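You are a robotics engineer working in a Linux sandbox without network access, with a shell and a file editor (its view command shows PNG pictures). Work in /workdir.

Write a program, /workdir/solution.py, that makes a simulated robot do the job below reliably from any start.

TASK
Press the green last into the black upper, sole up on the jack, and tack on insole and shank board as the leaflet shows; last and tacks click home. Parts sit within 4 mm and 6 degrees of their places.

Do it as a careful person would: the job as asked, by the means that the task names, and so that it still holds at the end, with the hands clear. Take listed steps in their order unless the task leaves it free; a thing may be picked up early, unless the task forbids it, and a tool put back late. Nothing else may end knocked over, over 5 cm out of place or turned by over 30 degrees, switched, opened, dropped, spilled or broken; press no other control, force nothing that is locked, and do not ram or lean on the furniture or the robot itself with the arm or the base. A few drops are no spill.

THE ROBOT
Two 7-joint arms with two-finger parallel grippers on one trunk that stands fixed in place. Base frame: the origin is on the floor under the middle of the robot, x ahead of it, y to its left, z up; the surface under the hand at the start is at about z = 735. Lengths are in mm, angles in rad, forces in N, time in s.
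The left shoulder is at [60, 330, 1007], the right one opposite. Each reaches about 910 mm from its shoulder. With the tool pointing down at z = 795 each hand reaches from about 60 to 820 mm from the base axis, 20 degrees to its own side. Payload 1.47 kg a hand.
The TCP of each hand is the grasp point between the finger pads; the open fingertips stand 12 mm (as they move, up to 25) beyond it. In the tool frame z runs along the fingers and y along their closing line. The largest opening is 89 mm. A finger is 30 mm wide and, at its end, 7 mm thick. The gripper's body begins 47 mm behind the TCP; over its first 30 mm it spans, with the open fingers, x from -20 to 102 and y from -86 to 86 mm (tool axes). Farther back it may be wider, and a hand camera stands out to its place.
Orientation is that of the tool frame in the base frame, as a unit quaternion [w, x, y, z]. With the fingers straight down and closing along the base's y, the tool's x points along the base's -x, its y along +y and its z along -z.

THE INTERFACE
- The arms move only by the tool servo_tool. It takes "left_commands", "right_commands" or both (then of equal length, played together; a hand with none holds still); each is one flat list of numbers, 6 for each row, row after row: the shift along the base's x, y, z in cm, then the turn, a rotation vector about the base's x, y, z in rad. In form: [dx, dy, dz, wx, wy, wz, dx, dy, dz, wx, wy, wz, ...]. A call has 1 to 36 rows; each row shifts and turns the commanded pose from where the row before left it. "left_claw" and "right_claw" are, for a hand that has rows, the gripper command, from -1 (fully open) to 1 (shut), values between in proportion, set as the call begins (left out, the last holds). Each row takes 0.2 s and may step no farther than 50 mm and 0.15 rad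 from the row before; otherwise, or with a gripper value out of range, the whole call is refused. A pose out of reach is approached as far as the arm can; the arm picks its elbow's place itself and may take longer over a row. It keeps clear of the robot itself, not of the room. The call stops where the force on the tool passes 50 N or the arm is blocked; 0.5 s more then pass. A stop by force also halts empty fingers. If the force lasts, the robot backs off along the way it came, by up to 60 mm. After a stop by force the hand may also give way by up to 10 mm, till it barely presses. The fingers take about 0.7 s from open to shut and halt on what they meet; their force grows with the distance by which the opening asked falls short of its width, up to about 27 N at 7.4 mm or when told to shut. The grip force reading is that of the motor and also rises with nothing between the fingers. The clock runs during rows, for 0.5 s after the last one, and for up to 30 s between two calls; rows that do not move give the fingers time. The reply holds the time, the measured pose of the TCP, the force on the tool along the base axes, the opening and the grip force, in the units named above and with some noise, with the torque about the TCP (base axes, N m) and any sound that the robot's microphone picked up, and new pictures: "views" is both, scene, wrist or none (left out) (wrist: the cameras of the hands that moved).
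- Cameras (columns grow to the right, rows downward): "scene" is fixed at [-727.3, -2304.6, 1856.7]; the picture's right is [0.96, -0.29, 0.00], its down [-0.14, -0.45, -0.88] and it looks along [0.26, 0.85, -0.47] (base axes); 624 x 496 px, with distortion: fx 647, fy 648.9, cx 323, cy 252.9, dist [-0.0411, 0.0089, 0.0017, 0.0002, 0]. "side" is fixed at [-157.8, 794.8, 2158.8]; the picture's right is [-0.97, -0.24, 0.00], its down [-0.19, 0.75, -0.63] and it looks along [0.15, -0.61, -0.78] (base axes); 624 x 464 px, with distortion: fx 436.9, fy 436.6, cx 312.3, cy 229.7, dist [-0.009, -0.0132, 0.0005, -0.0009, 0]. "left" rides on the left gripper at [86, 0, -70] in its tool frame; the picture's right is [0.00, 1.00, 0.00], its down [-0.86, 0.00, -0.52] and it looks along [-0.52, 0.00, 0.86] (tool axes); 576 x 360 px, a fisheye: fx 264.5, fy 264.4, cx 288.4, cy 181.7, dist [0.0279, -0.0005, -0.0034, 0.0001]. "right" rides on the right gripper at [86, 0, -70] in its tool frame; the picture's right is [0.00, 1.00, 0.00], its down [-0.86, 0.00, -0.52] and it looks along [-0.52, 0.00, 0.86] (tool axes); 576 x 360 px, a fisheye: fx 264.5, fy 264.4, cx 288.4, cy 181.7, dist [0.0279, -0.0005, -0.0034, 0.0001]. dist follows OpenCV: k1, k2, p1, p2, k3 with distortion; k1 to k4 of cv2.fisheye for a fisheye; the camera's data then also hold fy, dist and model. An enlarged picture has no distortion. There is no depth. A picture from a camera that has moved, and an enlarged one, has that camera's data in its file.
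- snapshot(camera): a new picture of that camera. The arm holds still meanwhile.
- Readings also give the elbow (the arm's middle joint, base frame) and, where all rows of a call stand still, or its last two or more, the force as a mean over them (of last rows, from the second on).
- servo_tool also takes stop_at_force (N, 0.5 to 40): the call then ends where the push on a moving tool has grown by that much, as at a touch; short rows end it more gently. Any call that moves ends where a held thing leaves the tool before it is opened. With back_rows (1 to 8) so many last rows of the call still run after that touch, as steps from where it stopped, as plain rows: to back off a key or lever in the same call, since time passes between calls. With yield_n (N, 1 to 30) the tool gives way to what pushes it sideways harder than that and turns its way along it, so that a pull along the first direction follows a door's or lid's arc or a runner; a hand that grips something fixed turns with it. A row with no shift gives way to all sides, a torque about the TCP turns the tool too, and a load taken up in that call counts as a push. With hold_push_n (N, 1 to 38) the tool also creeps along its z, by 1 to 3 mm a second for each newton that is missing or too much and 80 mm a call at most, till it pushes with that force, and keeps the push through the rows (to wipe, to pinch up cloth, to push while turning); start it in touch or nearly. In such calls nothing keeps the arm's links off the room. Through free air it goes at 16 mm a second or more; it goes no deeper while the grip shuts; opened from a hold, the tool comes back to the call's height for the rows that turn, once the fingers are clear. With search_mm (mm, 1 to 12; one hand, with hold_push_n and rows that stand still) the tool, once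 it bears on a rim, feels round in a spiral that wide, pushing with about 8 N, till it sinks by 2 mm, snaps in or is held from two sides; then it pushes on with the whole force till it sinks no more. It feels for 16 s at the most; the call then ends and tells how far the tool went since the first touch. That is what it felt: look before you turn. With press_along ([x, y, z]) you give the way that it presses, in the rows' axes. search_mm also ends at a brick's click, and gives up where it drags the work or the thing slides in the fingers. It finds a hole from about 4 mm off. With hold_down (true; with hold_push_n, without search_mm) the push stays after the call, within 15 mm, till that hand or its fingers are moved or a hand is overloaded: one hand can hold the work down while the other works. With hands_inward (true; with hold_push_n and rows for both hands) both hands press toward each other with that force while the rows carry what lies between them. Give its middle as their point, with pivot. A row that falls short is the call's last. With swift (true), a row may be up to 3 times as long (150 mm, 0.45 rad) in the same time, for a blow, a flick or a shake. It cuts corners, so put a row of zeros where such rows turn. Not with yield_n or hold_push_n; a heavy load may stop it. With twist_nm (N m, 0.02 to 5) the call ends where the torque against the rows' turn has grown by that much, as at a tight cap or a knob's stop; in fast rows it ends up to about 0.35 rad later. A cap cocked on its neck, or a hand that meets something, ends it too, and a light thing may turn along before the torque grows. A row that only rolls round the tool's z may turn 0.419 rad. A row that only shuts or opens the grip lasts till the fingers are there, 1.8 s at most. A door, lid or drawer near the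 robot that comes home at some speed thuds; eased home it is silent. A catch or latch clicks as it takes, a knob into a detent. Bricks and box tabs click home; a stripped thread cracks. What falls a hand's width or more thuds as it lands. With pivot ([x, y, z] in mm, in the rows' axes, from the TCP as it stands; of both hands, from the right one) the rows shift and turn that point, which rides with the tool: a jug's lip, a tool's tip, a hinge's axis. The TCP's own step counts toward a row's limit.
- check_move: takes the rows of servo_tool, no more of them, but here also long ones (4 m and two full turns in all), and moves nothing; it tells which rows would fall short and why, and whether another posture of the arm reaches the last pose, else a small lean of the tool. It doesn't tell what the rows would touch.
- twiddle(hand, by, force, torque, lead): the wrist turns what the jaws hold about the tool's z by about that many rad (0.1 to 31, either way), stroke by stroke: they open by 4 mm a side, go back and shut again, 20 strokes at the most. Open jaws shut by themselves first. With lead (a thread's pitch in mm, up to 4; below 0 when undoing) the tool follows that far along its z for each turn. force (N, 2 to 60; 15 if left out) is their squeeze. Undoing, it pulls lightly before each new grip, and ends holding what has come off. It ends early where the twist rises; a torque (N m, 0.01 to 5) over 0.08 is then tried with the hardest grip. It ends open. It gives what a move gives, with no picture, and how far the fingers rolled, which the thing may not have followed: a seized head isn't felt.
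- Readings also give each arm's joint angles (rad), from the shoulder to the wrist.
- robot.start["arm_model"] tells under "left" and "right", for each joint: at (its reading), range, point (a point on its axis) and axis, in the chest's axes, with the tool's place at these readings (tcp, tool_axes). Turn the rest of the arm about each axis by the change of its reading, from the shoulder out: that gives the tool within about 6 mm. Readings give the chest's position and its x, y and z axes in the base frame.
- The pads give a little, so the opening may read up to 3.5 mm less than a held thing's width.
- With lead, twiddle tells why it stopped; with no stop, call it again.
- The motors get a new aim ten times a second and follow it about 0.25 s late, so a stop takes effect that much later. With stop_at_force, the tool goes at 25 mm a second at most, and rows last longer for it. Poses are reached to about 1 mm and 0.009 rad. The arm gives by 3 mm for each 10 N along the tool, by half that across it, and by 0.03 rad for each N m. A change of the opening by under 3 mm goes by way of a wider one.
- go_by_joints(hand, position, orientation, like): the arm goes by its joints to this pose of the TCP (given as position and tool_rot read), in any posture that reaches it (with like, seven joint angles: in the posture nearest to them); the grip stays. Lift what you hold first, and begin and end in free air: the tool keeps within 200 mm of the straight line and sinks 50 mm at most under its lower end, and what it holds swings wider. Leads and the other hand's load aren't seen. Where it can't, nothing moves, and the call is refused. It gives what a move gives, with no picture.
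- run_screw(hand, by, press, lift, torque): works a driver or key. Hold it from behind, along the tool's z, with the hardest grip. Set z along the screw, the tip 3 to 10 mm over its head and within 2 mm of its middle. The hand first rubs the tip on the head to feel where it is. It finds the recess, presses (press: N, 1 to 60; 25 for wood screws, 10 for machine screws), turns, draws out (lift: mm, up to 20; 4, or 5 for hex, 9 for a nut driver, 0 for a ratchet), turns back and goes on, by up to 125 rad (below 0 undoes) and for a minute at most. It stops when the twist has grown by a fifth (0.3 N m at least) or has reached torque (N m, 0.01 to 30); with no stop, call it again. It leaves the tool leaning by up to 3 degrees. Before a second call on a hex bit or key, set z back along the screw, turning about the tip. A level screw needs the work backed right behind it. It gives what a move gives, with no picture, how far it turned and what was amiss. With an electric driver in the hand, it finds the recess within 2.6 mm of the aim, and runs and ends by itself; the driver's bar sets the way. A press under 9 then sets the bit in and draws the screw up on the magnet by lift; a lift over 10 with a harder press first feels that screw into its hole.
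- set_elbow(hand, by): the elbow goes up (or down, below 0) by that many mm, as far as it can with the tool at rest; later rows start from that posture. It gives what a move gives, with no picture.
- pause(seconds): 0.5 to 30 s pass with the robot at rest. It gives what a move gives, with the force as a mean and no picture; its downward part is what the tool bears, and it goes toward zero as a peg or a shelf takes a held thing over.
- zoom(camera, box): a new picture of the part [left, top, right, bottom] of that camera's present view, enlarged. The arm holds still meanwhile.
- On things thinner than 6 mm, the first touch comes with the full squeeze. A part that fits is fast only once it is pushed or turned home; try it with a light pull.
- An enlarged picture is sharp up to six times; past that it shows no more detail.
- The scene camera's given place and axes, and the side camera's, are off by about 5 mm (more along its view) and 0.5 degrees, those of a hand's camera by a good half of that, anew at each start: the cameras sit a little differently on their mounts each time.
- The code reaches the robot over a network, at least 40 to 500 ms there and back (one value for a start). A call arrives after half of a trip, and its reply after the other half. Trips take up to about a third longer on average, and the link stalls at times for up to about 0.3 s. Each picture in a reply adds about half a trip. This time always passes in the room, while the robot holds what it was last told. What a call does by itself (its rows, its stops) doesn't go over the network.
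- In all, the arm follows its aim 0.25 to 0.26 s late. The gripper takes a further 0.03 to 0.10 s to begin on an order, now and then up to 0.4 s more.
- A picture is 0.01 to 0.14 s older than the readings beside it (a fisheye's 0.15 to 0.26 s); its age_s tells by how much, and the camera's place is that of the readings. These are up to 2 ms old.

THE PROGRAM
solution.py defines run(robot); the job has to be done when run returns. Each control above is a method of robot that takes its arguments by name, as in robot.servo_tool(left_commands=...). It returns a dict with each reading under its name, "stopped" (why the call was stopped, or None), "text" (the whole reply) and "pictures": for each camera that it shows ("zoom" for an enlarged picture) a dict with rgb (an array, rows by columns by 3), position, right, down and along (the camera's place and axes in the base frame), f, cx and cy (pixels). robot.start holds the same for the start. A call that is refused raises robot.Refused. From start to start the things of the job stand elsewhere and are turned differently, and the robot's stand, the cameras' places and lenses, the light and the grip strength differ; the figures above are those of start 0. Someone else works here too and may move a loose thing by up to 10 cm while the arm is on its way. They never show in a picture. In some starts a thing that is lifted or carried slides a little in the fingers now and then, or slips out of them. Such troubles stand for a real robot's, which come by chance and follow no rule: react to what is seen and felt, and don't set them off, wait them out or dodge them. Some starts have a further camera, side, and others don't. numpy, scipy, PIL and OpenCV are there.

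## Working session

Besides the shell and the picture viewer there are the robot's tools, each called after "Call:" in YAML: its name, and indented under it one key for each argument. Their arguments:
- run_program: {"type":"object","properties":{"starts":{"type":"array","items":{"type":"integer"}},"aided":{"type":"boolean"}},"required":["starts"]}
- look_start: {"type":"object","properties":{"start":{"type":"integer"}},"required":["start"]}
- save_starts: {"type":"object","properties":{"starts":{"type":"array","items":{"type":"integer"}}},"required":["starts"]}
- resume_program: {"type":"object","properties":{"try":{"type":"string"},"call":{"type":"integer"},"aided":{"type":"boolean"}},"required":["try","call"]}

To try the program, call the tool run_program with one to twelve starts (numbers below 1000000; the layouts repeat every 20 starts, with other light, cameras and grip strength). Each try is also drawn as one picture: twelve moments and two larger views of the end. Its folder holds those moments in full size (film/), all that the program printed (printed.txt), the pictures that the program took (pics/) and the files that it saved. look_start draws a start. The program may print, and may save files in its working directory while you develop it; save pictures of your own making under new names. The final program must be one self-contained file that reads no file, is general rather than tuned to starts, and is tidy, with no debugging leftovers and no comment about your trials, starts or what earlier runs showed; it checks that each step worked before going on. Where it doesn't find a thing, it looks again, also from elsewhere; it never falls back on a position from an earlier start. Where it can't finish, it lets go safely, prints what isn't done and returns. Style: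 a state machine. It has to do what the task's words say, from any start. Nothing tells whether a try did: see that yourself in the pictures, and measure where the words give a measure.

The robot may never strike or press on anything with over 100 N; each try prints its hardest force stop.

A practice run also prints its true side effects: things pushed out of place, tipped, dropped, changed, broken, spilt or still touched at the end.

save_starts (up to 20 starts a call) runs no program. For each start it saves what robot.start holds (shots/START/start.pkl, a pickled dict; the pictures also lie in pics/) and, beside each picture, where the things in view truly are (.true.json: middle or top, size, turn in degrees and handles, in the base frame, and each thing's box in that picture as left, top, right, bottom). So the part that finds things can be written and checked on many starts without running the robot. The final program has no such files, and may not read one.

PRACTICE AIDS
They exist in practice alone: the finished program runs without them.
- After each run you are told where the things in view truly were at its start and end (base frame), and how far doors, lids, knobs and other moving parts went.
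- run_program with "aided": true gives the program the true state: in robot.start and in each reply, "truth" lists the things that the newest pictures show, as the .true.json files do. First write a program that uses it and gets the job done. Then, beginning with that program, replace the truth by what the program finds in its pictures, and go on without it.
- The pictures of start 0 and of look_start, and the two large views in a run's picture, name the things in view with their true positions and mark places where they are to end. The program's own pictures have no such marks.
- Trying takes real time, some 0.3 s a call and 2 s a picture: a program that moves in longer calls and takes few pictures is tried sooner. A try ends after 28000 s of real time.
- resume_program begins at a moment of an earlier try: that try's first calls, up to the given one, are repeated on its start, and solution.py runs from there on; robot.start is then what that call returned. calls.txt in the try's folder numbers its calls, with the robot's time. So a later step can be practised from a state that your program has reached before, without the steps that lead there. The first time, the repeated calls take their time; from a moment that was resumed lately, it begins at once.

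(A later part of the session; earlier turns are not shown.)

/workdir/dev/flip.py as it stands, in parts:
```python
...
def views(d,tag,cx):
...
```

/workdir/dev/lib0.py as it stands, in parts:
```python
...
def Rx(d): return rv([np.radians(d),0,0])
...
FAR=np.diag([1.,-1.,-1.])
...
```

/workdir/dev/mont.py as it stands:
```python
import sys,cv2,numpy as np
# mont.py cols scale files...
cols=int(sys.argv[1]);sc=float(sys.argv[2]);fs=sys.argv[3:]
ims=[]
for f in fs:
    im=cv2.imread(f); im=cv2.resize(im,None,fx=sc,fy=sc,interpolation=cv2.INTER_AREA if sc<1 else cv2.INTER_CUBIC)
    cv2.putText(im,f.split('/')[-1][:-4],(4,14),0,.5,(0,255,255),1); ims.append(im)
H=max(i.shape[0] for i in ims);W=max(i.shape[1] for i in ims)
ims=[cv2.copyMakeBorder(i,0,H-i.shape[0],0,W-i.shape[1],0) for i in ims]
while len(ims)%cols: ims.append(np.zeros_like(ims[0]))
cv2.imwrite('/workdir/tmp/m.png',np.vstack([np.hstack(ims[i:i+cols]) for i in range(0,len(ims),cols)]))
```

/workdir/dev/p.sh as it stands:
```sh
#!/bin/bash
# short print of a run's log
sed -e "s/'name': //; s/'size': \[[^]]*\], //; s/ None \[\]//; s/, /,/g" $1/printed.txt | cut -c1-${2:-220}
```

```bash
cd /workdir; dev/p.sh runs/008_start5 | grep -v '^jump' | sed 's/ q \[[^]]*\]//' ; cd runs/008_start5; python3 ../../dev/mont.py 7 0.45 top_u.png ml*.png lh0z.png lg1.png lh2.png lh5.png
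```

```text
 right t 121.7 [430.4,-29.9,999.6] [0.002,1.0,-0.001,0.0] F [0.0,-0.2,0.1] T [-0.02,-0.01,0.0] gap 88.8 0.0
 left t 136.2 [426.0,417.3,791.0] [0.0,1.0,-0.018,0.001] F [0.2,-0.8,-0.3] T [0.0,-0.02,0.0] gap 89.0 0.0
grip left t 139.4 [426.4,417.8,791.5] [0.0,1.0,-0.019,0.001] F [-1.1,-0.6,3.3] T [0.03,-0.07,-0.1] gap 59.1 28.1
   truth {'tack-holed last','centre': [452.0,420.0,777.0],'yaw': -2.0,'tilt': 180,'foot_top_z': [735.0,820.0]}
 left t 142.4 [426.6,415.1,918.3] [0.0,1.0,-0.015,-0.002] F [0.6,-0.5,-5.4] T [0.03,0.09,0.03] gap 59.1 26.5
   truth {'tack-holed last','centre': [451.0,418.0,906.0],'yaw': -2.0,'tilt': 163,'foot_top_z': [829.0,983.0]}
weight [-0.3,-0.5,-5.1] [-0.04,0.05,0.02]
 left t 148.5 [450.0,90.5,989.7] [0.705,0.709,-0.002,0.002] F [-0.6,-0.2,-4.1] T [0.13,0.0,-0.01] gap 59.1 26.7
   truth {'tack-holed last','centre': [473.0,78.0,987.0],'yaw': 17.0,'tilt': 90,'foot_top_z': [944.0,1030.0]}
   truth {'tack-holed last','centre': [474.0,78.0,987.0],'yaw': 17.0,'tilt': 90,'foot_top_z': [944.0,1030.0]}
 right t 161.1 [459.0,35.4,989.8] [-0.706,0.708,-0.001,-0.002] F [-0.2,-0.1,0.3] T [-0.01,0.0,-0.04] gap 88.8 0.1
grip right t 164.1 [459.0,35.3,990.5] [0.709,-0.705,0.0,0.002] F [-0.8,-0.2,3.2] T [-0.14,0.03,-0.02] gap 60.9 27.1
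 left t 164.1 [449.5,90.7,989.5] [0.707,0.708,-0.001,0.001] F [0.0,0.7,-7.1] T [0.41,0.05,0.03] gap 59.1 27.7
grip left t 169.0 [448.6,90.6,989.2] [0.707,0.707,-0.001,0.001] F [-0.7,-0.7,0.4] T [0.0,0.02,0.02] gap 88.3 0.1
   truth {'tack-holed last','centre': [474.0,79.0,984.0],'yaw': 17.0,'tilt': 90,'foot_top_z': [942.0,1027.0]}
 left t 171.3 [449.6,229.6,991.3] [0.707,0.708,0.0,0.001] F [0.6,-0.3,0.2] T [0.02,0.0,0.03] gap 88.3 0.1
   truth {'tack-holed last','centre': [474.0,79.0,984.0],'yaw': 17.0,'tilt': 90,'foot_top_z': [942.0,1027.0]}
 right t 176.1 [449.9,-0.4,991.4] [-0.004,1.0,-0.001,0.001] F [-0.5,-0.4,-0.4] T [-0.01,0.01,-0.01] gap 60.9 27.5
   truth {'tack-holed last','centre': [473.0,-5.0,949.0],'yaw': 0.0,'tilt': 4,'foot_top_z': [898.0,999.0]}
 right t 180.9 [470.6,19.1,1000.6] [-0.706,0.708,-0.001,-0.001] F [0.6,0.3,-4.4] T [-0.14,-0.01,0.0] gap 60.9 27.7
NO IK left [ 367.59009554  193.61061835 1081.61552865]
 right t 204.1 [470.5,39.9,1009.6] [-0.384,0.923,0.002,0.003] F [-0.3,0.8,-3.7] T [-0.11,0.03,-0.03] gap 60.9 27.6
NO IK left [359.159876   217.96092426 966.55974934]
 right t 216.9 [470.3,40.9,1019.5] [-0.003,1.0,-0.002,-0.003] F [-0.2,0.6,-4.3] T [0.03,0.0,-0.01] gap 60.9 28.1
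NO IK left [359.159876   193.21218692 966.30848668]
 right t 230.0 [450.6,0.5,998.7] [-0.002,1.0,0.0,0.002] F [0.2,0.6,-4.7] T [0.01,0.03,0.0] gap 60.9 28.0
   truth {'tack-holed last','centre': [474.0,-3.0,956.0],'yaw': 0.0,'tilt': 4,'foot_top_z': [906.0,1007.0]}
```

View /workdir/tmp/m.png

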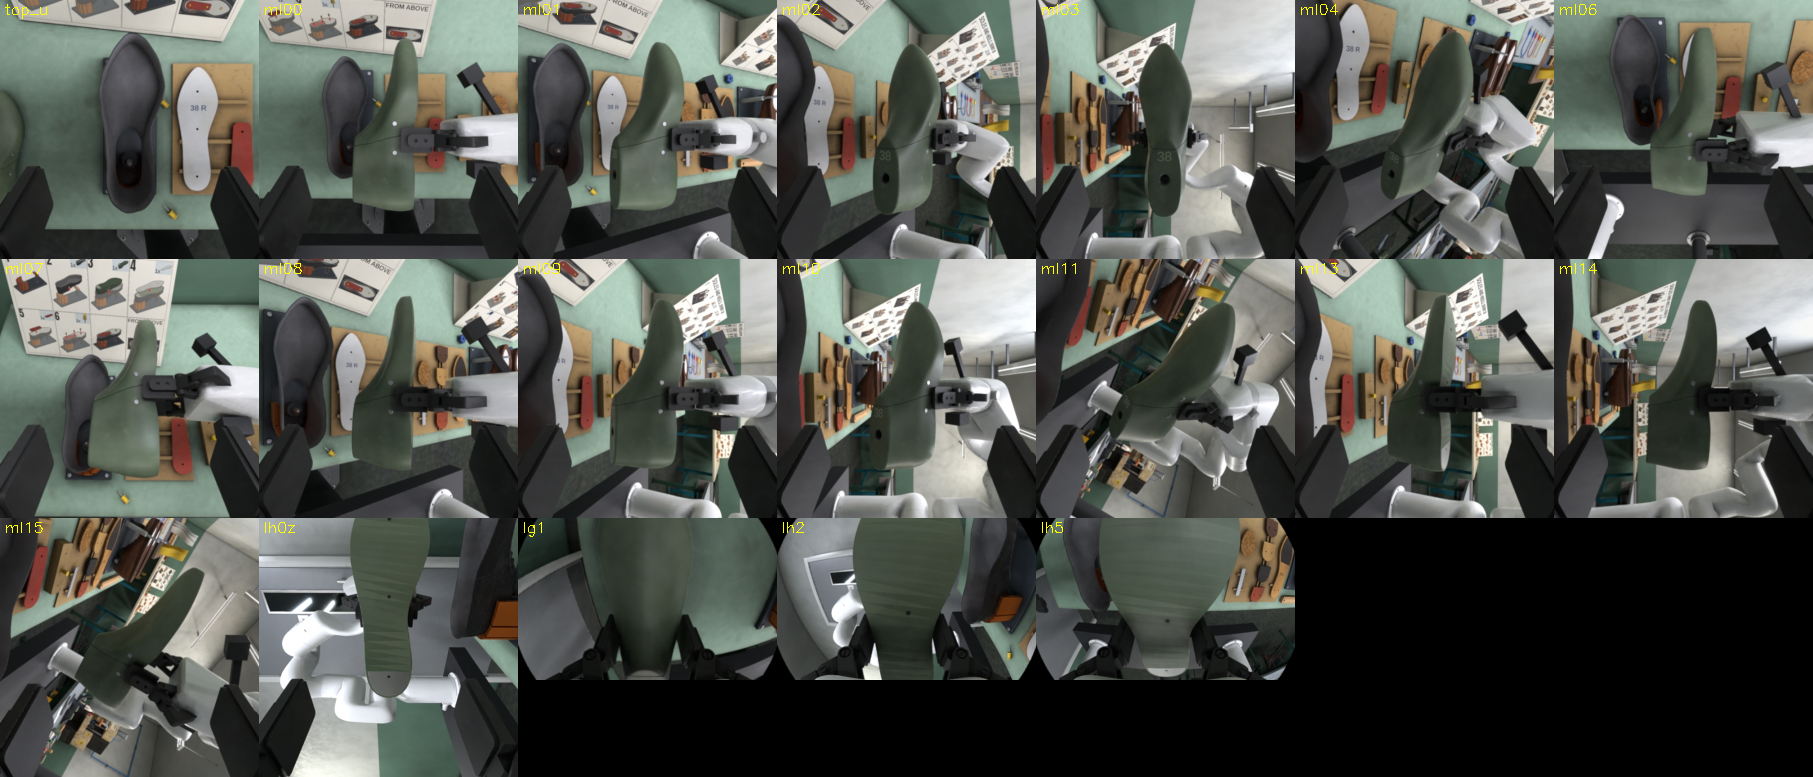

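```bash
cd /workdir
mkdir -p src; cat > src/10_geometry.py <<'E'
import itertools

import cv2
import numpy as np
from scipy.interpolate import PchipInterpolator
from scipy.optimize import least_squares
from scipy.spatial import cKDTree
from scipy.spatial.transform import Rotation

# ---------------------------------------------------------------- geometry (mm, base frame)

X, Y, Z = np.eye(3)


def unit(v):
    v = np.asarray(v, float)
    return v / np.maximum(np.linalg.norm(v, axis=-1, keepdims=True), 1e-12)


def spin(vector):
    return Rotation.from_rotvec(vector).as_matrix()


def turn(axis, degrees):
    return spin(np.radians(degrees) * unit(axis))


def rotvec(R):
    return Rotation.from_matrix(R).as_rotvec()


def angle(a, b):
    return float(np.degrees(np.arccos(np.clip(unit(a) @ unit(b), -1, 1))))


def heading(v):
    return float(np.degrees(np.arctan2(v[1], v[0])))


def frame(x, z):
    """The rotation with this z axis whose x axis is as near to x as can be."""
    z = unit(z)
    x = unit(x - z * (z @ x))
    return np.column_stack([x, np.cross(z, x), z])


class Pose:
    def __init__(self, p=(0, 0, 0), R=np.eye(3)):
        self.p, self.R = np.array(p, float), np.array(R, float)

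    def __matmul__(self, other):
        if isinstance(other, Pose):
            return Pose(self @ other.p, self.R @ other.R)
        return np.asarray(other, float) @ self.R.T + self.p

    @property
    def inv(self):
        return Pose(-self.R.T @ self.p, self.R.T)

    def shifted(self, by):
        return Pose(self.p + by, self.R)

    def nudged(self, step):
        """Shifted by step[:3] and turned about its origin by step[3:], in the base's axes."""
        return Pose(self.p + step[:3], spin(step[3:]) @ self.R)

    def off(self, other):
        """Distance (mm) and angle (degrees) to another pose."""
        return float(np.linalg.norm(self.p - other.p)), float(np.degrees(np.linalg.norm(rotvec(self.R @ other.R.T))))


class View:
    """A picture with its camera. The mount is the correction to the camera's given place."""

    def __init__(self, picture, mount=Pose()):
        self.rgb = np.asarray(picture["rgb"])
        axes = np.column_stack([picture["right"], picture["down"], picture["along"]])
        self.given = Pose(picture["position"], Rotation.from_matrix(axes).as_matrix())
        self.pose = self.given @ mount
        self.f = float(picture["f"])
        self.centre = np.array([picture["cx"], picture["cy"]], float)
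        self.fisheye = np.array(picture["dist"], float) if picture.get("model") == "fisheye" else None

    def _bend(self, theta):
        return theta * (1 + sum(k * theta ** (2 * i + 2) for i, k in enumerate(self.fisheye)))

    def project(self, points, pose=None):
        pose = pose or self.pose
        q = (np.asarray(points, float) - pose.p) @ pose.R
        if self.fisheye is None:
            return self.f * q[..., :2] / np.maximum(q[..., 2:], 1) + self.centre
        r = np.maximum(np.linalg.norm(q[..., :2], axis=-1, keepdims=True), 1e-9)
        return self.f * q[..., :2] / r * self._bend(np.minimum(np.arctan2(r, q[..., 2:]), 1.6)) + self.centre

    def rays(self, pixels):
        xy = (np.asarray(pixels, float) - self.centre) / self.f
        r = np.maximum(np.linalg.norm(xy, axis=-1, keepdims=True), 1e-9)
        if self.fisheye is not None:
            theta = r
            for _ in range(5):
                theta = theta * r / self._bend(theta)
            xy = xy / r * np.tan(np.minimum(theta, 1.5))
        return unit(np.concatenate([xy, np.ones_like(r)], -1)) @ self.pose.R.T

    def on_plane(self, pixels, point, normal=Z):
        d = self.rays(pixels)
        return self.pose.p + d * ((point - self.pose.p) @ normal / (d @ normal))[..., None]

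    def scale(self, point):
        """Pixels to the millimetre at a point."""
        q = (np.asarray(point, float) - self.pose.p) @ self.pose.R
        return self.f / max(q[2] if self.fisheye is None else np.linalg.norm(q), 1)

    def shows(self, pixels, margin=2):
        size = np.array(self.rgb.shape[1::-1])
        return np.all((pixels >= margin) & (pixels <= size - 1 - margin), axis=-1)


def sample(image, pixels):
    pixels = np.asarray(pixels, np.float32)
    return cv2.remap(image, pixels[..., 0], pixels[..., 1], cv2.INTER_LINEAR, borderMode=cv2.BORDER_REPLICATE)


def triangulate(views, pixels):
    M, b = np.zeros((3, 3)), np.zeros(3)
    for view, pixel in zip(views, pixels):
        d = view.rays(pixel)
        across = np.eye(3) - np.outer(d, d)
        M, b = M + across, b + across @ view.pose.p
    return np.linalg.solve(M, b)

E
cat > dev/base.py <<'E'
import pickle,glob,json,sys
import numpy as np
np.set_printoptions(precision=2,suppress=True,linewidth=200)
for _f in sorted(glob.glob('/workdir/src/*.py')): exec(compile(open(_f).read(),_f,'exec'))
def load(f): return pickle.load(open(f,'rb'))
def mount6(c): return Pose(c[:3],spin(c[3:6]))
def grid(ims,cols,sc=1,out='/workdir/tmp/m.png'):
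    ims=[cv2.resize(i,None,fx=sc,fy=sc,interpolation=cv2.INTER_AREA if sc<1 else cv2.INTER_CUBIC) for i in ims]
    H=max(i.shape[0] for i in ims);W=max(i.shape[1] for i in ims)
    ims=[cv2.copyMakeBorder(i,0,H-i.shape[0],0,W-i.shape[1],0) for i in ims]
    while len(ims)%cols: ims.append(np.zeros_like(ims[0]))
    cv2.imwrite(out,np.vstack([np.hstack(ims[i:i+cols]) for i in range(0,len(ims),cols)])[...,::-1])
def gam(rgb,g=.7): return (255*(rgb/255.)**g).astype(np.uint8)
def dots(im,uv,col=(255,0,0),r=1):
    for u in np.asarray(uv).reshape(-1,2):
        if np.abs(u).max()<1e4: cv2.circle(im,(int(round(u[0]*16)),int(round(u[1]*16))),int(r*16),col,-1,cv2.LINE_AA,4)
def qR(q): return Rotation.from_quat([q[1],q[2],q[3],q[0]]).as_matrix()
def tool(c,h): return Pose(c[h+'_position'],qR(c[h+'_tool_rot']))
E
cat > tmp/o.py <<'E'
exec(open('/workdir/dev/base.py').read())
corr=np.load('tmp/corr5.npy')
v=View(load('runs/004_start5/v00.pkl'),mount6(corr[:6]))
gx,gy=np.meshgrid(np.arange(-135,135,.25),np.arange(-125,50,.25),indexing='ij')
P=np.stack([gx+500,gy+19.4,gx*0+751.5],-1); im=sample(v.rgb.astype(np.float32),v.project(P))
w=(im[...,2]>105)&(im[...,2]>im[...,0]*.9)&(gy>-50); red=(im[...,0]>1.7*im[...,1])
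for nm,m in(('insole',w),('shank',red)):
    m=cv2.morphologyEx(m.astype(np.uint8),cv2.MORPH_OPEN,np.ones((5,5)))
    n,lab,st,_=cv2.connectedComponentsWithStats(m); m=lab==1+st[1:,4].argmax()
    xs=gx[m]; print(nm,xs.min(),xs.max())
    for x in np.r_[xs.min()+np.array([1,3,6,10,15,22]),np.arange(-90,120,10),xs.max()-np.array([10,6,3,1])]:
        r=m[int((x+135)*4)]
        if r.any(): y=gy[0][r]; print('  (%.0f %.1f %.1f)'%(x,(y.min()+y.max())/2,(y.max()-y.min())/2),end='')
    print()
ims=[gam(load('runs/008_start5/%s.pkl'%n)['rgb']) for n in('ml00','ml03','lh0z')]+[gam(load('runs/007_start5/%s.pkl'%n)['rgb'],.55) for n in('mu00','mu03')]+[gam(load('runs/008_start5/top_u.pkl')['rgb'],.6)]
grid(ims,3)
E
python3 tmp/o.py
```

```text
insole -122.5 123.0
  (-122 -0.4 7.6)  (-120 -0.4 12.1)  (-116 -0.2 16.2)  (-112 -0.2 19.8)  (-108 -0.2 22.5)  (-100 -0.2 25.0)  (-90 -0.1 26.6)  (-80 0.2 26.8)  (-70 0.8 26.5)  (-60 1.5 26.0)  (-50 2.4 25.4)  (-40 3.1 24.9)  (-30 4.1 24.9)  (-20 4.8 25.5)  (-10 4.9 26.6)  (0 4.4 28.9)  (10 3.8 31.5)  (20 2.8 34.2)  (30 1.8 36.8)  (40 0.5 38.8)  (50 -0.5 39.5)  (60 -1.2 38.8)  (70 -1.6 36.6)  (80 -2.0 33.5)  (90 -2.1 29.4)  (100 -2.2 24.0)  (110 -2.1 17.4)  (113 -2.1 15.1)  (117 -1.9 11.4)  (120 -2.0 8.0)  (122 -1.6 4.9)
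shank -121.0 13.25
  (-120 -89.6 6.6)  (-118 -89.6 11.4)  (-115 -89.6 15.4)  (-111 -89.5 19.0)  (-106 -89.4 21.6)  (-99 -89.4 23.1)  (-90 -89.1 23.1)  (-80 -89.4 22.4)  (-70 -89.1 22.1)  (-60 -89.2 21.5)  (-50 -89.2 21.0)  (-40 -89.1 20.6)  (-30 -89.0 20.2)  (-20 -88.9 19.6)  (-10 -89.0 19.0)  (0 -89.0 18.2)  (10 -89.0 15.2)  (3 -89.1 18.1)  (7 -89.1 17.6)  (10 -89.0 15.0)  (12 -89.2 12.8)
```

View /workdir/tmp/m.png

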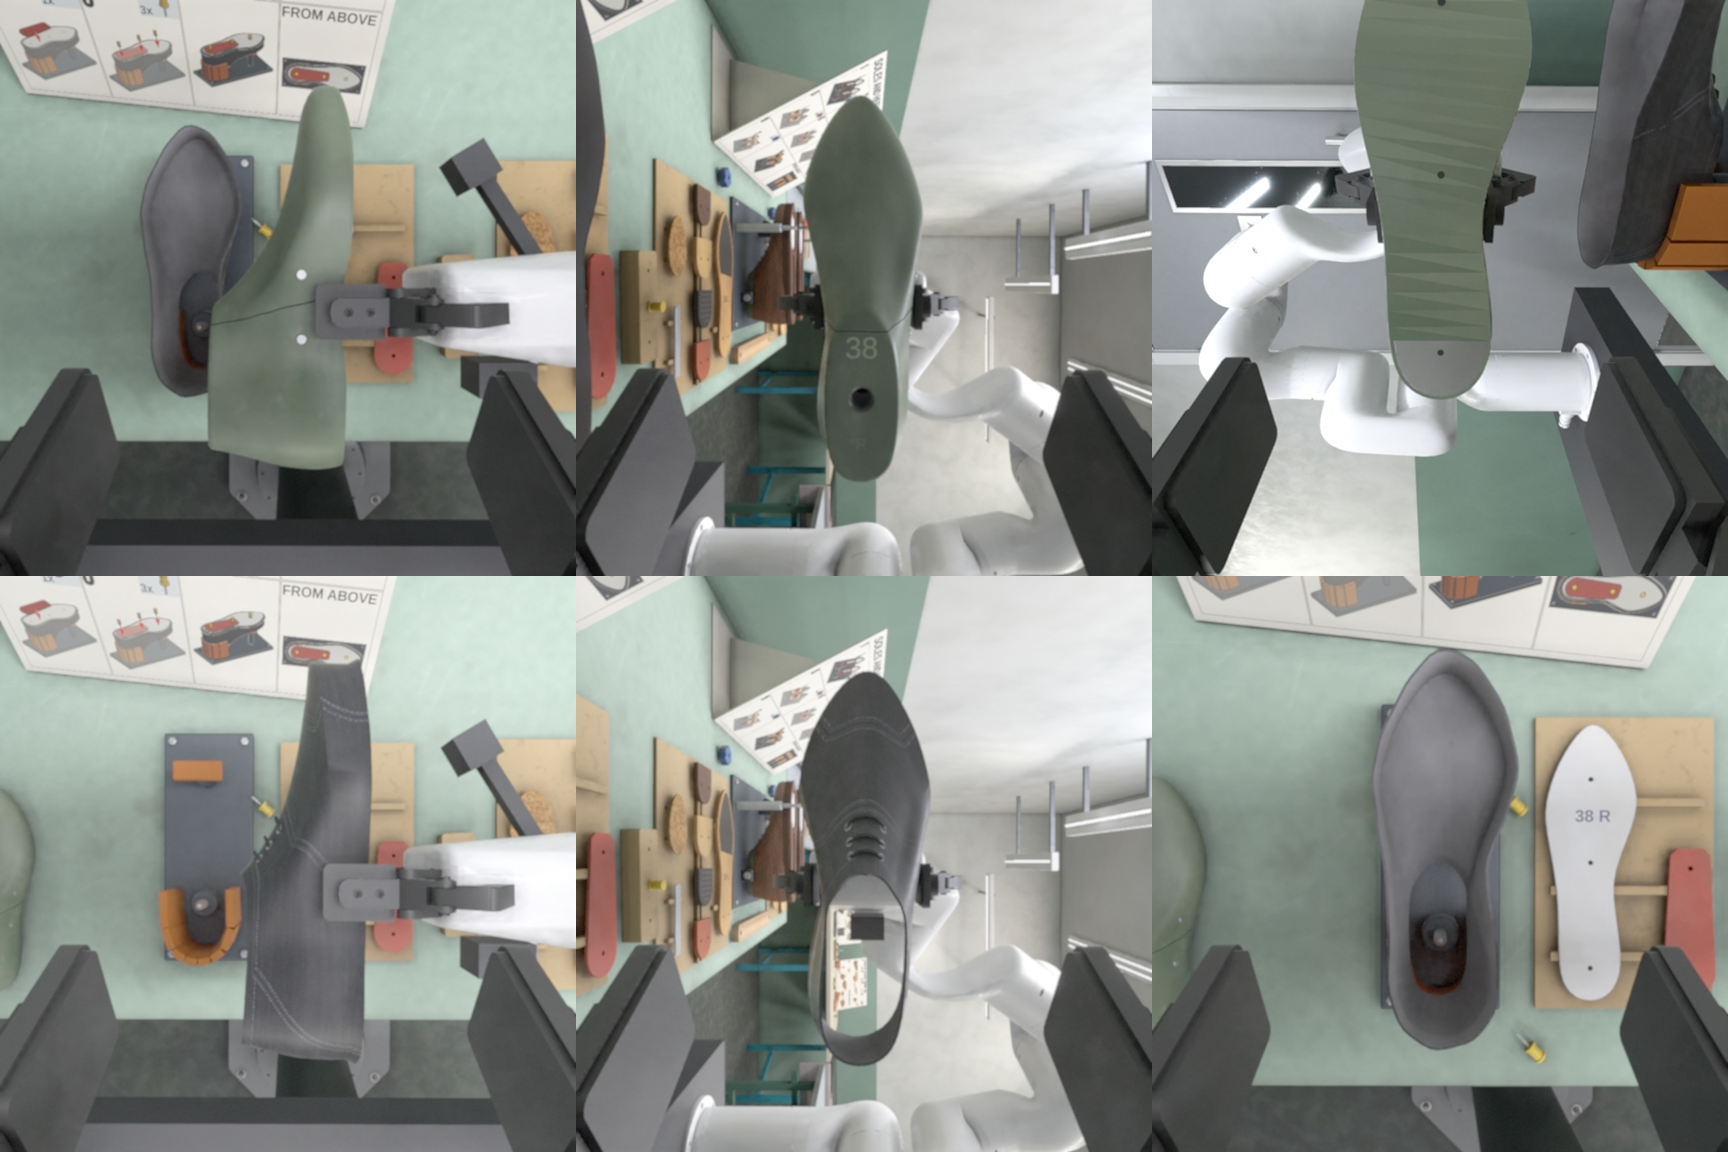

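```bash
cd /workdir; cat > src/20_shapes.py <<'E'
# ---------------------------------------------------------------- shapes and how they are fitted to pictures


class Loft:
    """A shoe-shaped solid: x to the toe, z from the sole to the ankle, origin in the middle of the sole.

    Each row of the table is a cross-section from heel to toe: its middle y, its height, and its half width at
    seven levels. The ends give the x of heel and toe at those levels.
    """

    FOOT = np.array([0, 6, 6, 6, 6, 6, 6.0])
    SHARE = np.array([0, 0, 0.2, 0.45, 0.7, 0.9, 1])

    def __init__(self, table, ends):
        table, (back, front) = np.array(table, float), np.array(ends, float)
        at = np.linspace(0, 1, 3 * len(table) - 2)
        rows = PchipInterpolator(np.linspace(0, 1, len(table)), table)(at)
        x = back + (front - back) * (1 - np.cos(np.pi * at[:, None])) / 2
        z = self.FOOT + self.SHARE * (rows[:, 1:2] - self.FOOT[-1])
        left, right = (np.stack([x, rows[:, :1] + side * rows[:, 2:], z], -1) for side in (1, -1))
        self.corners = np.concatenate([left, right[:, ::-1]], 1)
        step = np.roll(self.corners, -1, 1) - self.corners
        self.points = np.concatenate([self.corners + step * k / 3 for k in range(3)], 1).reshape(-1, 3)

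    def mask(self, view, pose):
        rings = np.clip(view.project(pose @ self.corners), -2000, 3000)
        mask = np.zeros(view.rgb.shape[:2], np.uint8)
        for a, b in zip(rings, rings[1:]):
            fill(mask, np.concatenate([a, b]))
        return mask

    def outline(self, view, pose, mask):
        """The points on the silhouette (their numbers) and the outward normals in the picture."""
        contours = cv2.findContours(mask, cv2.RETR_EXTERNAL, cv2.CHAIN_APPROX_NONE)[0]
        edge = max(contours, key=len)[:, 0].astype(float) if contours else np.zeros((0, 2))
        normal = unit((np.roll(edge, -5, 0) - np.roll(edge, 5, 0))[:, ::-1] * [-1, 1])
        keep = view.shows(edge, 6) & (np.arange(len(edge)) % 5 == 0)
        edge, normal = edge[keep], normal[keep]
        pixels = view.project(pose @ self.points)
        near = cKDTree(pixels).query(edge, 5)[1]
        outmost = np.einsum("ikj,ij->ik", pixels[near], normal).argmax(1)
        return near[np.arange(len(near)), outmost], normal


def fill(mask, pixels):
    cv2.fillConvexPoly(mask, cv2.convexHull(np.round(pixels * 8).astype(np.int32)), 1, cv2.LINE_8, 3)


def disc(radius):
    size = 2 * max(1, int(round(radius))) + 1
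    return cv2.getStructuringElement(cv2.MORPH_ELLIPSE, (size, size))


def tones(rgb):
    """Brightness, and red and blue against green, all as logarithms."""
    log = np.log(cv2.GaussianBlur(rgb.astype(np.float32), (0, 0), 0.8) + 6)
    return np.dstack([log[..., 1], log[..., 0] - log[..., 1], log[..., 2] - log[..., 1]])


def likeness(view, mask, hidden, margin):
    """For each pixel, how much more its colour belongs to the inside of the mask than to its surroundings."""
    cells = np.clip((tones(view.rgb) - [1.7, -0.6, -0.6]) / [0.125, 0.0375, 0.0375], 0, 31).astype(int)
    cells = cells @ [1024, 32, 1]
    inside = cv2.erode(mask, disc(margin / 2)) > hidden
    around = cv2.dilate(mask, disc(margin + 14)) > cv2.dilate(mask, disc(margin / 2)) + hidden
    share = []
    for region in (inside, around):
        counts = np.bincount(cells[region], minlength=32**3).reshape(32, 32, 32) / max(region.sum(), 1)
        share.append(ndimage.gaussian_filter(counts, (1.0, 0.7, 0.7)).ravel())
    return ((share[0] + 1e-6) / (share[0] + share[1] + 6e-6)).astype(np.float32)[cells]


def find_edges(view, like, pixels, normal, reach):
    """Where, along each normal, the thing's colour ends; and how clearly."""
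    steps = np.arange(-reach - 6, reach + 7)
    line = pixels[:, None] + normal[:, None] * steps[:, None]
    total = np.cumsum(sample(like, line), 1)
    drop = (2 * total[:, 5:-6] - total[:, :-11] - total[:, 10:-1])[:, : 2 * reach + 2] / 5
    where = steps[5:-6][: 2 * reach + 2] + 0.5
    best = (drop * np.exp(-0.35 * (where / reach) ** 2)).argmax(1)
    rows = np.arange(len(best))
    fine = where[best][:, None] + np.arange(-3, 3.1, 0.5)
    colour = sample(view.rgb.astype(np.float32), pixels[:, None] + normal[:, None] * fine[..., None])
    slope = np.linalg.norm(colour[:, 2:] - colour[:, :-2], axis=-1) ** 3 + 1e-6
    return (slope * fine[:, 1:-1]).sum(1) / slope.sum(1), np.clip(drop[rows, best] * 2 - 0.3, 0, 1)


def hidden_by(view, solids):
    hidden = np.zeros(view.rgb.shape[:2], np.uint8)
    for corners in solids:
        if ((corners - view.pose.p) @ view.pose.R[:, 2]).min() > 5:
            fill(hidden, np.clip(view.project(corners), -2000, 3000))
    return hidden


def match_outline(shape, view, pose, hidden, reach_mm, like=None):
    """Pairs the silhouette's points with edges in the picture."""
    reach = int(max(3, reach_mm * view.scale(pose.p)))
    mask = shape.mask(view, pose)
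    if like is None:
        like = likeness(view, mask, hidden, min(reach, 14))
    index, normal = shape.outline(view, pose, mask)
    pixels = view.project(pose @ shape.points[index])
    keep = view.shows(pixels, 4)
    keep[keep] = hidden[pixels[keep, 1].astype(int), pixels[keep, 0].astype(int)] == 0
    index, normal, pixels = index[keep], normal[keep], pixels[keep]
    if len(index) == 0:
        return index, normal, pixels, np.zeros(0), like
    along, weight = find_edges(view, like, pixels, normal, reach)
    return index, normal, pixels + normal * along[:, None], weight, like


def fit_shape(shape, views, pose, leeway, reach=(12, 8, 5, 3, 2), solids=()):
    """Moves the pose till the silhouette lies on the edges in all views.

    The leeway says how far the pose is expected to move along and about the base's axes (mm, degrees).
    Returns the pose and the share of the visible silhouette that lies on an edge.
    """
    leeway = np.array(leeway, float) * np.r_[np.ones(3), np.full(3, np.pi / 180)]
    hidden = [hidden_by(view, list(solids) + view.hands) for view in views]
    first, step, agree = pose, np.zeros(6), 0.0
    for reach_mm in reach:
        likes = [None] * len(views)
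        for _ in range(2):
            matches = [match_outline(shape, v, pose, h, reach_mm, k) for v, h, k in zip(views, hidden, likes)]
            likes = [m[4] for m in matches]
            weight = np.concatenate([m[3] for m in matches])
            if weight.sum() < 10:
                return pose, 0.0

            def misses(step):
                moved = first.nudged(step)
                return np.concatenate([
                    ((v.project(moved @ shape.points[i]) - edge) * normal).sum(1) / v.scale(moved.p)
                    for v, (i, normal, edge, _, _) in zip(views, matches)])

            for _ in range(4):
                miss = misses(step)
                J = np.column_stack([(misses(step + 1e-4 * e) - miss) / 1e-4 for e in np.eye(6)])
                w = 0.3 * weight / (1 + (miss / (0.3 + reach_mm / 4)) ** 2) ** 2
                step = step - np.linalg.solve(J.T * w @ J + np.diag(leeway**-2), J.T * w @ miss + step / leeway**2)
            pose = first.nudged(step)
            agree = float(np.mean((np.abs(misses(step)) < 1.5) & (weight > 0.2)))
    return pose, agree

E
sed -i 's/^from scipy.interpolate/from scipy import ndimage\nfrom scipy.interpolate/; s/def __init__(self, picture, mount=Pose()):/def __init__(self, picture, mount=Pose(), hands=()):/; s/        self.rgb = np.asarray(picture\["rgb"\])/        self.rgb, self.hands = np.asarray(picture["rgb"]), list(hands)/' src/10_geometry.py
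cat > src/25_hand.py <<'E'
# ---------------------------------------------------------------- the gripper


def box(x, y, z):
    return np.array(list(itertools.product(x, y, z)), float)


def tip_reach(gap):
    """How far the fingertips stand beyond the TCP: the fingers swing forward on their links as they close."""
    return float(np.sqrt(55**2 - (gap / 2 - 9) ** 2) - 30)


def hand_solids(gap, camera=True):
    """The gripper as boxes in the tool frame."""
    tip, half = tip_reach(gap), gap / 2
    solids = [box((-22, 22), (-52, 52), (-80, -47)), box((-40, 40), (-52, 52), (-150, -80))]
    for s in (1, -1):
        solids += [box((-15.5, 15.5), (s * half, s * (half + 7)), (tip - 40, tip)),
                   box((-10, 10), (s * half, s * (half + 13)), (tip - 42, tip - 8)),
                   box((-13, 13), (s * half, s * (half + 27)), (tip - 58, tip - 36)),
                   np.vstack([box((-13, 13), (s * half, s * (half + 36)), (tip - 50,)),
                              box((-13, 13), (s * 15, s * 62), (-80,))])]
    if camera:
        solids += [box((-62, -36), (-20, 20), (-100, -55)), box((68, 106), (-16, 16), (-88, -50)),
                   np.vstack([box((70, 84), (-8, 8), (-76,)), box((25, 40), (-8, 8), (-118,))])]
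    return solids

E
cat > tmp/h.py <<'E'
exec(open('/workdir/dev/base.py').read())
corr=np.load('tmp/corr5.npy'); ims=[]
for n in('008_start5/ml00','008_start5/ml02','008_start5/ml03','008_start5/ml10','008_start5/ml13','008_start5/ml07'):
    c=load('runs/%s.pkl'%n); v=View(c,mount6(corr[6:])); im=gam(c['rgb'])
    for S in [tool(c,'right')@s for s in hand_solids(c['right_finger_gap'])]+[tool(c,'left')@s for s in hand_solids(89,False)[2:4]+hand_solids(89,False)[6:8]]:
        cv2.polylines(im,[cv2.convexHull(v.project(S).astype(np.int32))],True,(255,0,0))
    ims.append(im)
grid(ims,3)
E
python3 tmp/h.py
```

```text
(no output)
```

View /workdir/tmp/m.png

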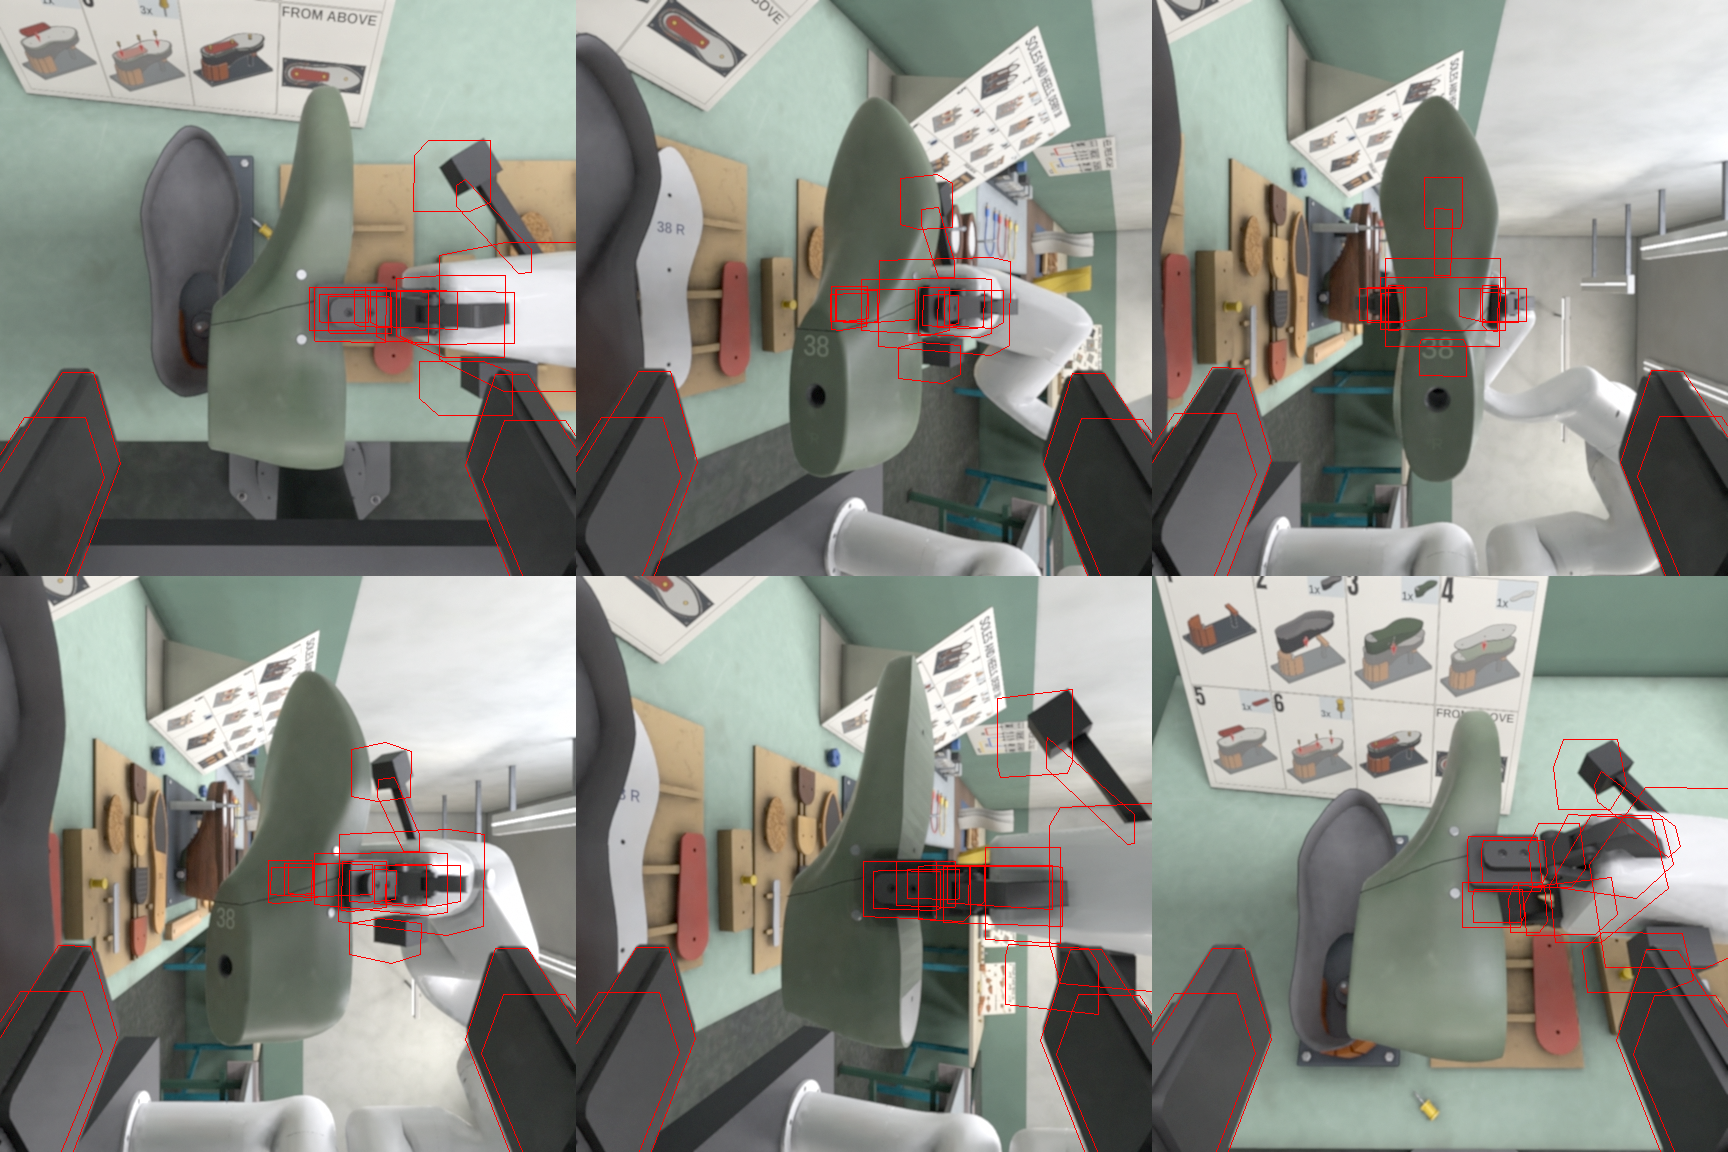

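```bash
cd /workdir; sed -i 's/box((-62, -36), (-20, 20), (-100, -55)), box((68, 106), (-16, 16), (-88, -50)),/box((-58, -30), (-20, 20), (-125, -72)), box((74, 108), (-16, 16), (-98, -60)),/; s/box((70, 84), (-8, 8), (-76,)), box((25, 40), (-8, 8), (-118,))/box((74, 88), (-8, 8), (-86,)), box((25, 42), (-8, 8), (-125,))/' src/25_hand.py
cat > dev/model.py <<'E'
exec(open('/workdir/dev/base.py').read())
from scipy.interpolate import interp1d
which=sys.argv[1]
corr=np.load('tmp/corr5.npy'); M={'right':mount6(corr[:6]),'left':mount6(corr[6:])}
def mk(f,cam='left'):
    c=load('runs/%s.pkl'%f); hs=[]
    for h in('left','right'): hs+=[tool(c,h)@s for s in hand_solids(c[h+'_finger_gap'],False)[2:]]
    v=View(c,M[cam],hs); v.c=c; return v
N=21; ph=np.linspace(0,1,N); 
ox=np.array([-124,-122,-116,-108,-90,-70,-40,-20,0,20,40,60,80,100,113,122,124]);ow=np.array([0,7,16,22.5,26.6,26.5,24.9,25.5,28.9,34.2,38.8,38.8,33.5,24,15,5,0]);oy=-np.array([0,0,0,0,0,.8,3.1,4.8,4.4,2.8,.5,-1.2,-2,-2.2,-2,-2,-2])
xs=-124*np.cos(np.pi*ph); w=np.interp(xs,ox,ow); yc=np.interp(xs,ox,oy)
if which=='l':
    h=np.interp(xs,[-124,-22,0,30,60,100,124],[85,85,66,46,35,27,18]); w=w+2*(w>0)
    heel=np.array([1,1.04,1.04,.98,.85,.7,.6]); toe=np.array([1,1.02,1,.9,.7,.42,.1]); k=np.clip((xs+30)/30,0,1)[:,None]
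    tab=np.c_[yc,h,w[:,None]*(heel*(1-k)+toe*k)]; ends=np.array([[-125,-126,-126,-124,-121,-118,-116],[126,126,126,125,122,118,112.]])
    groups=[(['005_start5/l%02d'%i for i in range(6,12)],None,Pose([451,416,735],turn(Z,-2)))]
    P0=Pose([23,3,0],turn(Y,4))
    groups+=[(['008_start5/ml%02d'%i for i in ii],'right',P0) for ii in((0,1,2,3,4,6,7),(8,9,10,11),(13,14,15))]
else:
    h=np.interp(xs,[-124,-10,10,40,70,100,124],[76,76,62,47,38,33,30]); w=w+6*np.minimum(w/10,1)
    heel=np.array([1.1,1.02,1.0,.95,.85,.76,.72]); toe=np.array([1.08,1.02,1,.95,.8,.5,.1]); k=np.clip((xs+10)/30,0,1)[:,None]
    tab=np.c_[yc,h,w[:,None]*(heel*(1-k)+toe*k)]; ends=np.array([[-133,-131,-130,-129,-127,-125,-124],[133,131,130,130,129,128,127.]])
    groups=[(['005_start5/u%02d'%i for i in range(6)],None,Pose([498,289,735],turn(Z,4)))]
    P0=Pose([17,3,-6],turn(Z,-2))
    groups+=[(['007_start5/mu%02d'%i for i in ii],'right',P0) for ii in((0,1,2,3,4,6,7),(8,9,10,11),(13,14,15))]
    groups+=[(['008_start5/top_u','007_start5/p3'],None,Pose([509,154,858],turn(X,180)))]
G=[]
for fs,hand,P in groups:
    vs=[mk(f) for f in fs]
    if hand: P=tool(vs[0].c,hand)@P
    G.append([vs,P])
tab0=tab.copy(); ends0=ends.copy(); shape=Loft(tab,ends)
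for g in G[1:]:
    g[1],a=fit_shape(shape,g[0],g[1],[10,10,10,5,5,5]); print(a)
free=np.ones(tab.shape,bool); free[[0,-1],2:]=False
def unpack(x):
    t=tab0.copy(); t[free]+=x[:free.sum()]; return t,ends0+x[free.sum():free.sum()+14].reshape(2,7),x[free.sum()+14:].reshape(-1,6)
x=np.zeros(free.sum()+14+6*len(G)); views=[(gi,v) for gi,g in enumerate(G) for v in g[0]]
sc=np.r_[1,1,1,[np.pi/180]*3]; shift=np.zeros((len(views),2))
for reach in(8,6,5,4,3,3,2,2,2):
    t,e,ps=unpack(x); shape=Loft(t,e)
    ms=[match_outline(shape,v,G[gi][1].nudged(ps[gi]*sc),hidden_by(v,v.hands),reach) for gi,v in views]
    W=np.concatenate([m[3] for m in ms])
    def data(x,split=False):
        t,e,ps=unpack(x); pts=Loft(t,e).points
        r=[((v.project(G[gi][1].nudged(ps[gi]*sc)@pts[m[0]])+s-m[2])*m[1]).sum(1)/v.scale(G[gi][1].p) for (gi,v),m,s in zip(views,ms,shift)]
        return r if split else np.concatenate(r)
    def reg(x):
        t,e,ps=unpack(x); d=t-tab0; de=e-ends0
        return np.concatenate([d.ravel()*.05,np.diff(d[:,2:],2,0).ravel()*.5,np.diff(d[:,:1],2,0).ravel()*2,np.diff(d[:,1],2)*.25,np.diff(d[:,2:],2,1).ravel()*.2,np.diff(d[:,2:],1,1).ravel()*.1,de.ravel()*.05,np.diff(de,2,1).ravel()*.3,ps[0]*[20,20,100,100,100,20],ps[1:].ravel()*.02])
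    for it in range(2):
        r=data(x); w=np.sqrt(W)/(1+(r/(.3+reach/3))**2); f=lambda x:np.r_[w*data(x),reg(x)]
        f0=f(x); J=np.array([(f(x+.01*k)-f0)/.01 for k in np.eye(len(x))]).T; x=x-np.linalg.lstsq(J,f0,rcond=None)[0]
    if reach<5:
      for i,(r_,m) in enumerate(zip(data(x,True),ms)):
        w=m[3]/(1+(r_/1.0)**2)**2; n=m[1]; shift[i]-=np.linalg.solve(n.T*w@n+10*np.eye(2),n.T*w@r_*1.7+10*shift[i])
    r=data(x); print(reach,np.median(np.abs(r[W>.3])).round(2),np.mean(np.abs(r)<1.5).round(2),flush=True)
t,e,ps=unpack(x); shape=Loft(t,e); pickle.dump((t,e),open(f'tmp/shape_{which}.pkl','wb'))
np.set_printoptions(precision=1);print(np.c_[shape.corners[::3,0,0],t]);print(e);print(np.abs(shift).max())
ims=[]
for (gi,v),m in zip(views,ms):
    im=gam(v.rgb); dots(im,v.project(G[gi][1].nudged(ps[gi]*sc)@shape.points[m[0]]),(255,0,0),1.2); ims.append(im)
for gi,g in enumerate(G):
    P=g[1].nudged(ps[gi]*sc)
    if groups[gi][1]: P=tool(g[0][0].c,'right').inv@P
    print(P.p,np.degrees(rotvec(P.R)))
grid(ims,7,.47,f'/workdir/tmp/m_{which}.png')
E
(OMP_NUM_THREADS=1 python3 dev/model.py l > tmp/l.txt 2>&1 &  OMP_NUM_THREADS=1 python3 dev/model.py u > tmp/u.txt 2>&1; wait); cat tmp/l.txt tmp/u.txt
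```

```text
0.6738934056007226
0.6854460093896714
0.6544276457883369
8 0.55 0.84
6 0.45 0.86
5 0.43 0.86
4 0.35 0.88
3 0.31 0.91
3 0.3 0.91
2 0.28 0.91
2 0.28 0.91
2 0.27 0.91
[[-120.9   -0.5   83.     0.     0.     0.     0.     0.     0.     0. ]
 [-119.4   -0.5   84.     8.     8.5    8.4    8.1    7.1    6.4    6.2]
 [-114.9   -0.5   84.6   15.8   16.2   16.6   16.3   14.5   12.8   12. ]
 [-107.6   -0.5   84.3   22.2   22.9   23.9   22.8   20.    17.7   16.4]
 [ -97.7   -0.5   84.3   25.4   26.9   27.7   25.9   22.4   20.    18.6]
 [ -85.3   -0.4   84.2   27.6   30.    30.4   28.2   24.2   21.3   19.8]
 [ -70.8   -0.5   84.3   28.1   30.9   30.8   28.    24.1   20.9   20.1]
 [ -54.6   -0.6   84.4   27.5   30.8   31.    28.    23.5   19.6   19.1]
 [ -37.    -1.    84.4   26.5   29.3   30.9   28.1   23.    17.8   15.9]
 [ -18.5   -2.5   83.    27.3   28.9   30.4   28.8   22.6   13.8    8.6]
 [   0.5   -2.9   67.6   29.3   32.    32.7   31.7   24.7    9.7   -2.3]
 [  19.5   -2.4   55.1   34.5   36.9   37.1   36.3   28.4   11.5   -2.8]
 [  38.    -1.    46.1   39.4   41.    40.8   40.3   29.1   13.    -2.8]
 [  55.6    0.3   40.8   40.5   42.1   40.9   39.4   28.6   13.5   -2.4]
 [  71.8    1.3   37.3   37.5   38.8   37.6   35.5   27.1   13.1   -1.8]
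 [  86.3    1.6   34.8   31.8   32.9   32.2   30.3   24.5   11.9   -1.1]
 [  98.6    2.    33.1   24.6   26.4   26.    24.5   20.1   10.3   -0.6]
 [ 108.6    2.    31.8   17.1   19.3   19.1   17.8   14.9    8.1   -0.2]
 [ 115.9    1.9   31.1   10.    11.7   11.4   11.1    9.7    5.7    0. ]
 [ 120.3    1.7   30.4    4.9    5.7    5.7    5.5    5.1    3.2    0.1]
 [ 121.8    1.4   30.1    0.     0.     0.     0.     0.     0.     0. ]]
[[-120.9 -123.  -124.1 -121.9 -117.4 -114.3 -112.9]
 [ 121.8  125.4  126.9  126.9  124.6  116.8  109.4]]
0.6871393532034765
[451. 416. 735.] [-0. -0. -2.]
[21.3  3.9  0.1] [-0.1  1.1  0.1]
[19.8  4.8 -0.1] [ 0.2  1.1 -0.2]
[19.4  5.6  0.1] [-0.   2.5 -0.3]
0.5823223570190641
0.49404761904761907
0.6004056795131846
0.6068376068376068
8 0.52 0.8
6 0.42 0.85
5 0.39 0.86
4 0.33 0.88
3 0.3 0.9
3 0.29 0.9
2 0.27 0.91
2 0.28 0.91
2 0.27 0.91
[[-130.9   -0.6   72.     0.     0.     0.     0.     0.     0.     0. ]
 [-129.3   -0.4   73.1    9.3    8.6    9.     8.7    7.8    6.9    7.2]
 [-124.4   -0.3   72.7   19.7   19.1   19.3   18.5   16.9   15.4   15.3]
 [-116.5   -0.3   72.1   27.9   26.8   26.5   25.5   23.2   21.4   20.6]
 [-105.7   -0.4   71.5   33.3   31.8   31.2   29.8   26.5   24.5   23.5]
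 [ -92.3   -0.8   70.8   36.6   35.4   34.3   32.    28.7   26.3   25.1]
 [ -76.6   -1.3   69.7   37.1   36.2   34.8   32.1   28.9   26.4   25.3]
 [ -58.9   -1.8   69.    36.    35.3   34.2   31.8   28.8   26.1   24.9]
 [ -39.8   -2.7   68.9   35.2   33.8   32.8   31.4   28.8   25.2   24.3]
 [ -19.7   -3.6   68.9   35.8   34.    33.1   31.8   30.    24.8   21.8]
 [   0.9   -3.1   61.9   39.5   37.1   36.3   35.1   32.1   22.9   15.5]
 [  21.5   -1.9   52.    43.4   42.1   41.2   39.6   33.6   19.1    2.3]
 [  41.6   -0.3   44.1   47.4   46.9   46.    44.    35.7   21.5    3.2]
 [  60.7    1.2   39.7   47.7   47.4   46.8   45.7   38.1   23.     4.4]
 [  78.4    2.2   36.1   43.3   43.2   43.2   42.4   38.3   23.1    5.7]
 [  94.1    2.8   34.    36.7   36.9   37.1   36.8   34.6   22.2    7.1]
 [ 107.5    3.1   32.    30.1   30.1   30.5   30.8   29.3   21.3    8.2]
 [ 118.3    3.    31.4   22.3   22.4   22.9   23.2   22.9   19.3    8.2]
 [ 126.2    2.8   30.9   15.3   14.7   15.    15.1   15.1   14.1    6.9]
 [ 131.1    2.3   31.3    7.     5.9    5.9    6.1    6.5    7.     3.9]
 [ 132.7    1.8   30.1    0.     0.     0.     0.     0.     0.     0. ]]
[[-130.9 -128.1 -127.6 -126.4 -122.9 -120.2 -118.8]
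 [ 132.7  130.4  130.   130.1  129.6  130.1  130.1]]
0.7342846589574563
[498. 289. 735.] [ 0. -0.  4.]
[17.1  3.9 -5.8] [ 3.2 -0.1 -2.2]
[16.9  4.1 -6.6] [ 3.1 -0.3 -2.2]
[16.3  4.7 -6.3] [ 3.2 -0.3 -2.6]
[508.4 151.8 858.2] [-177.    -0.5   -0.1]
```

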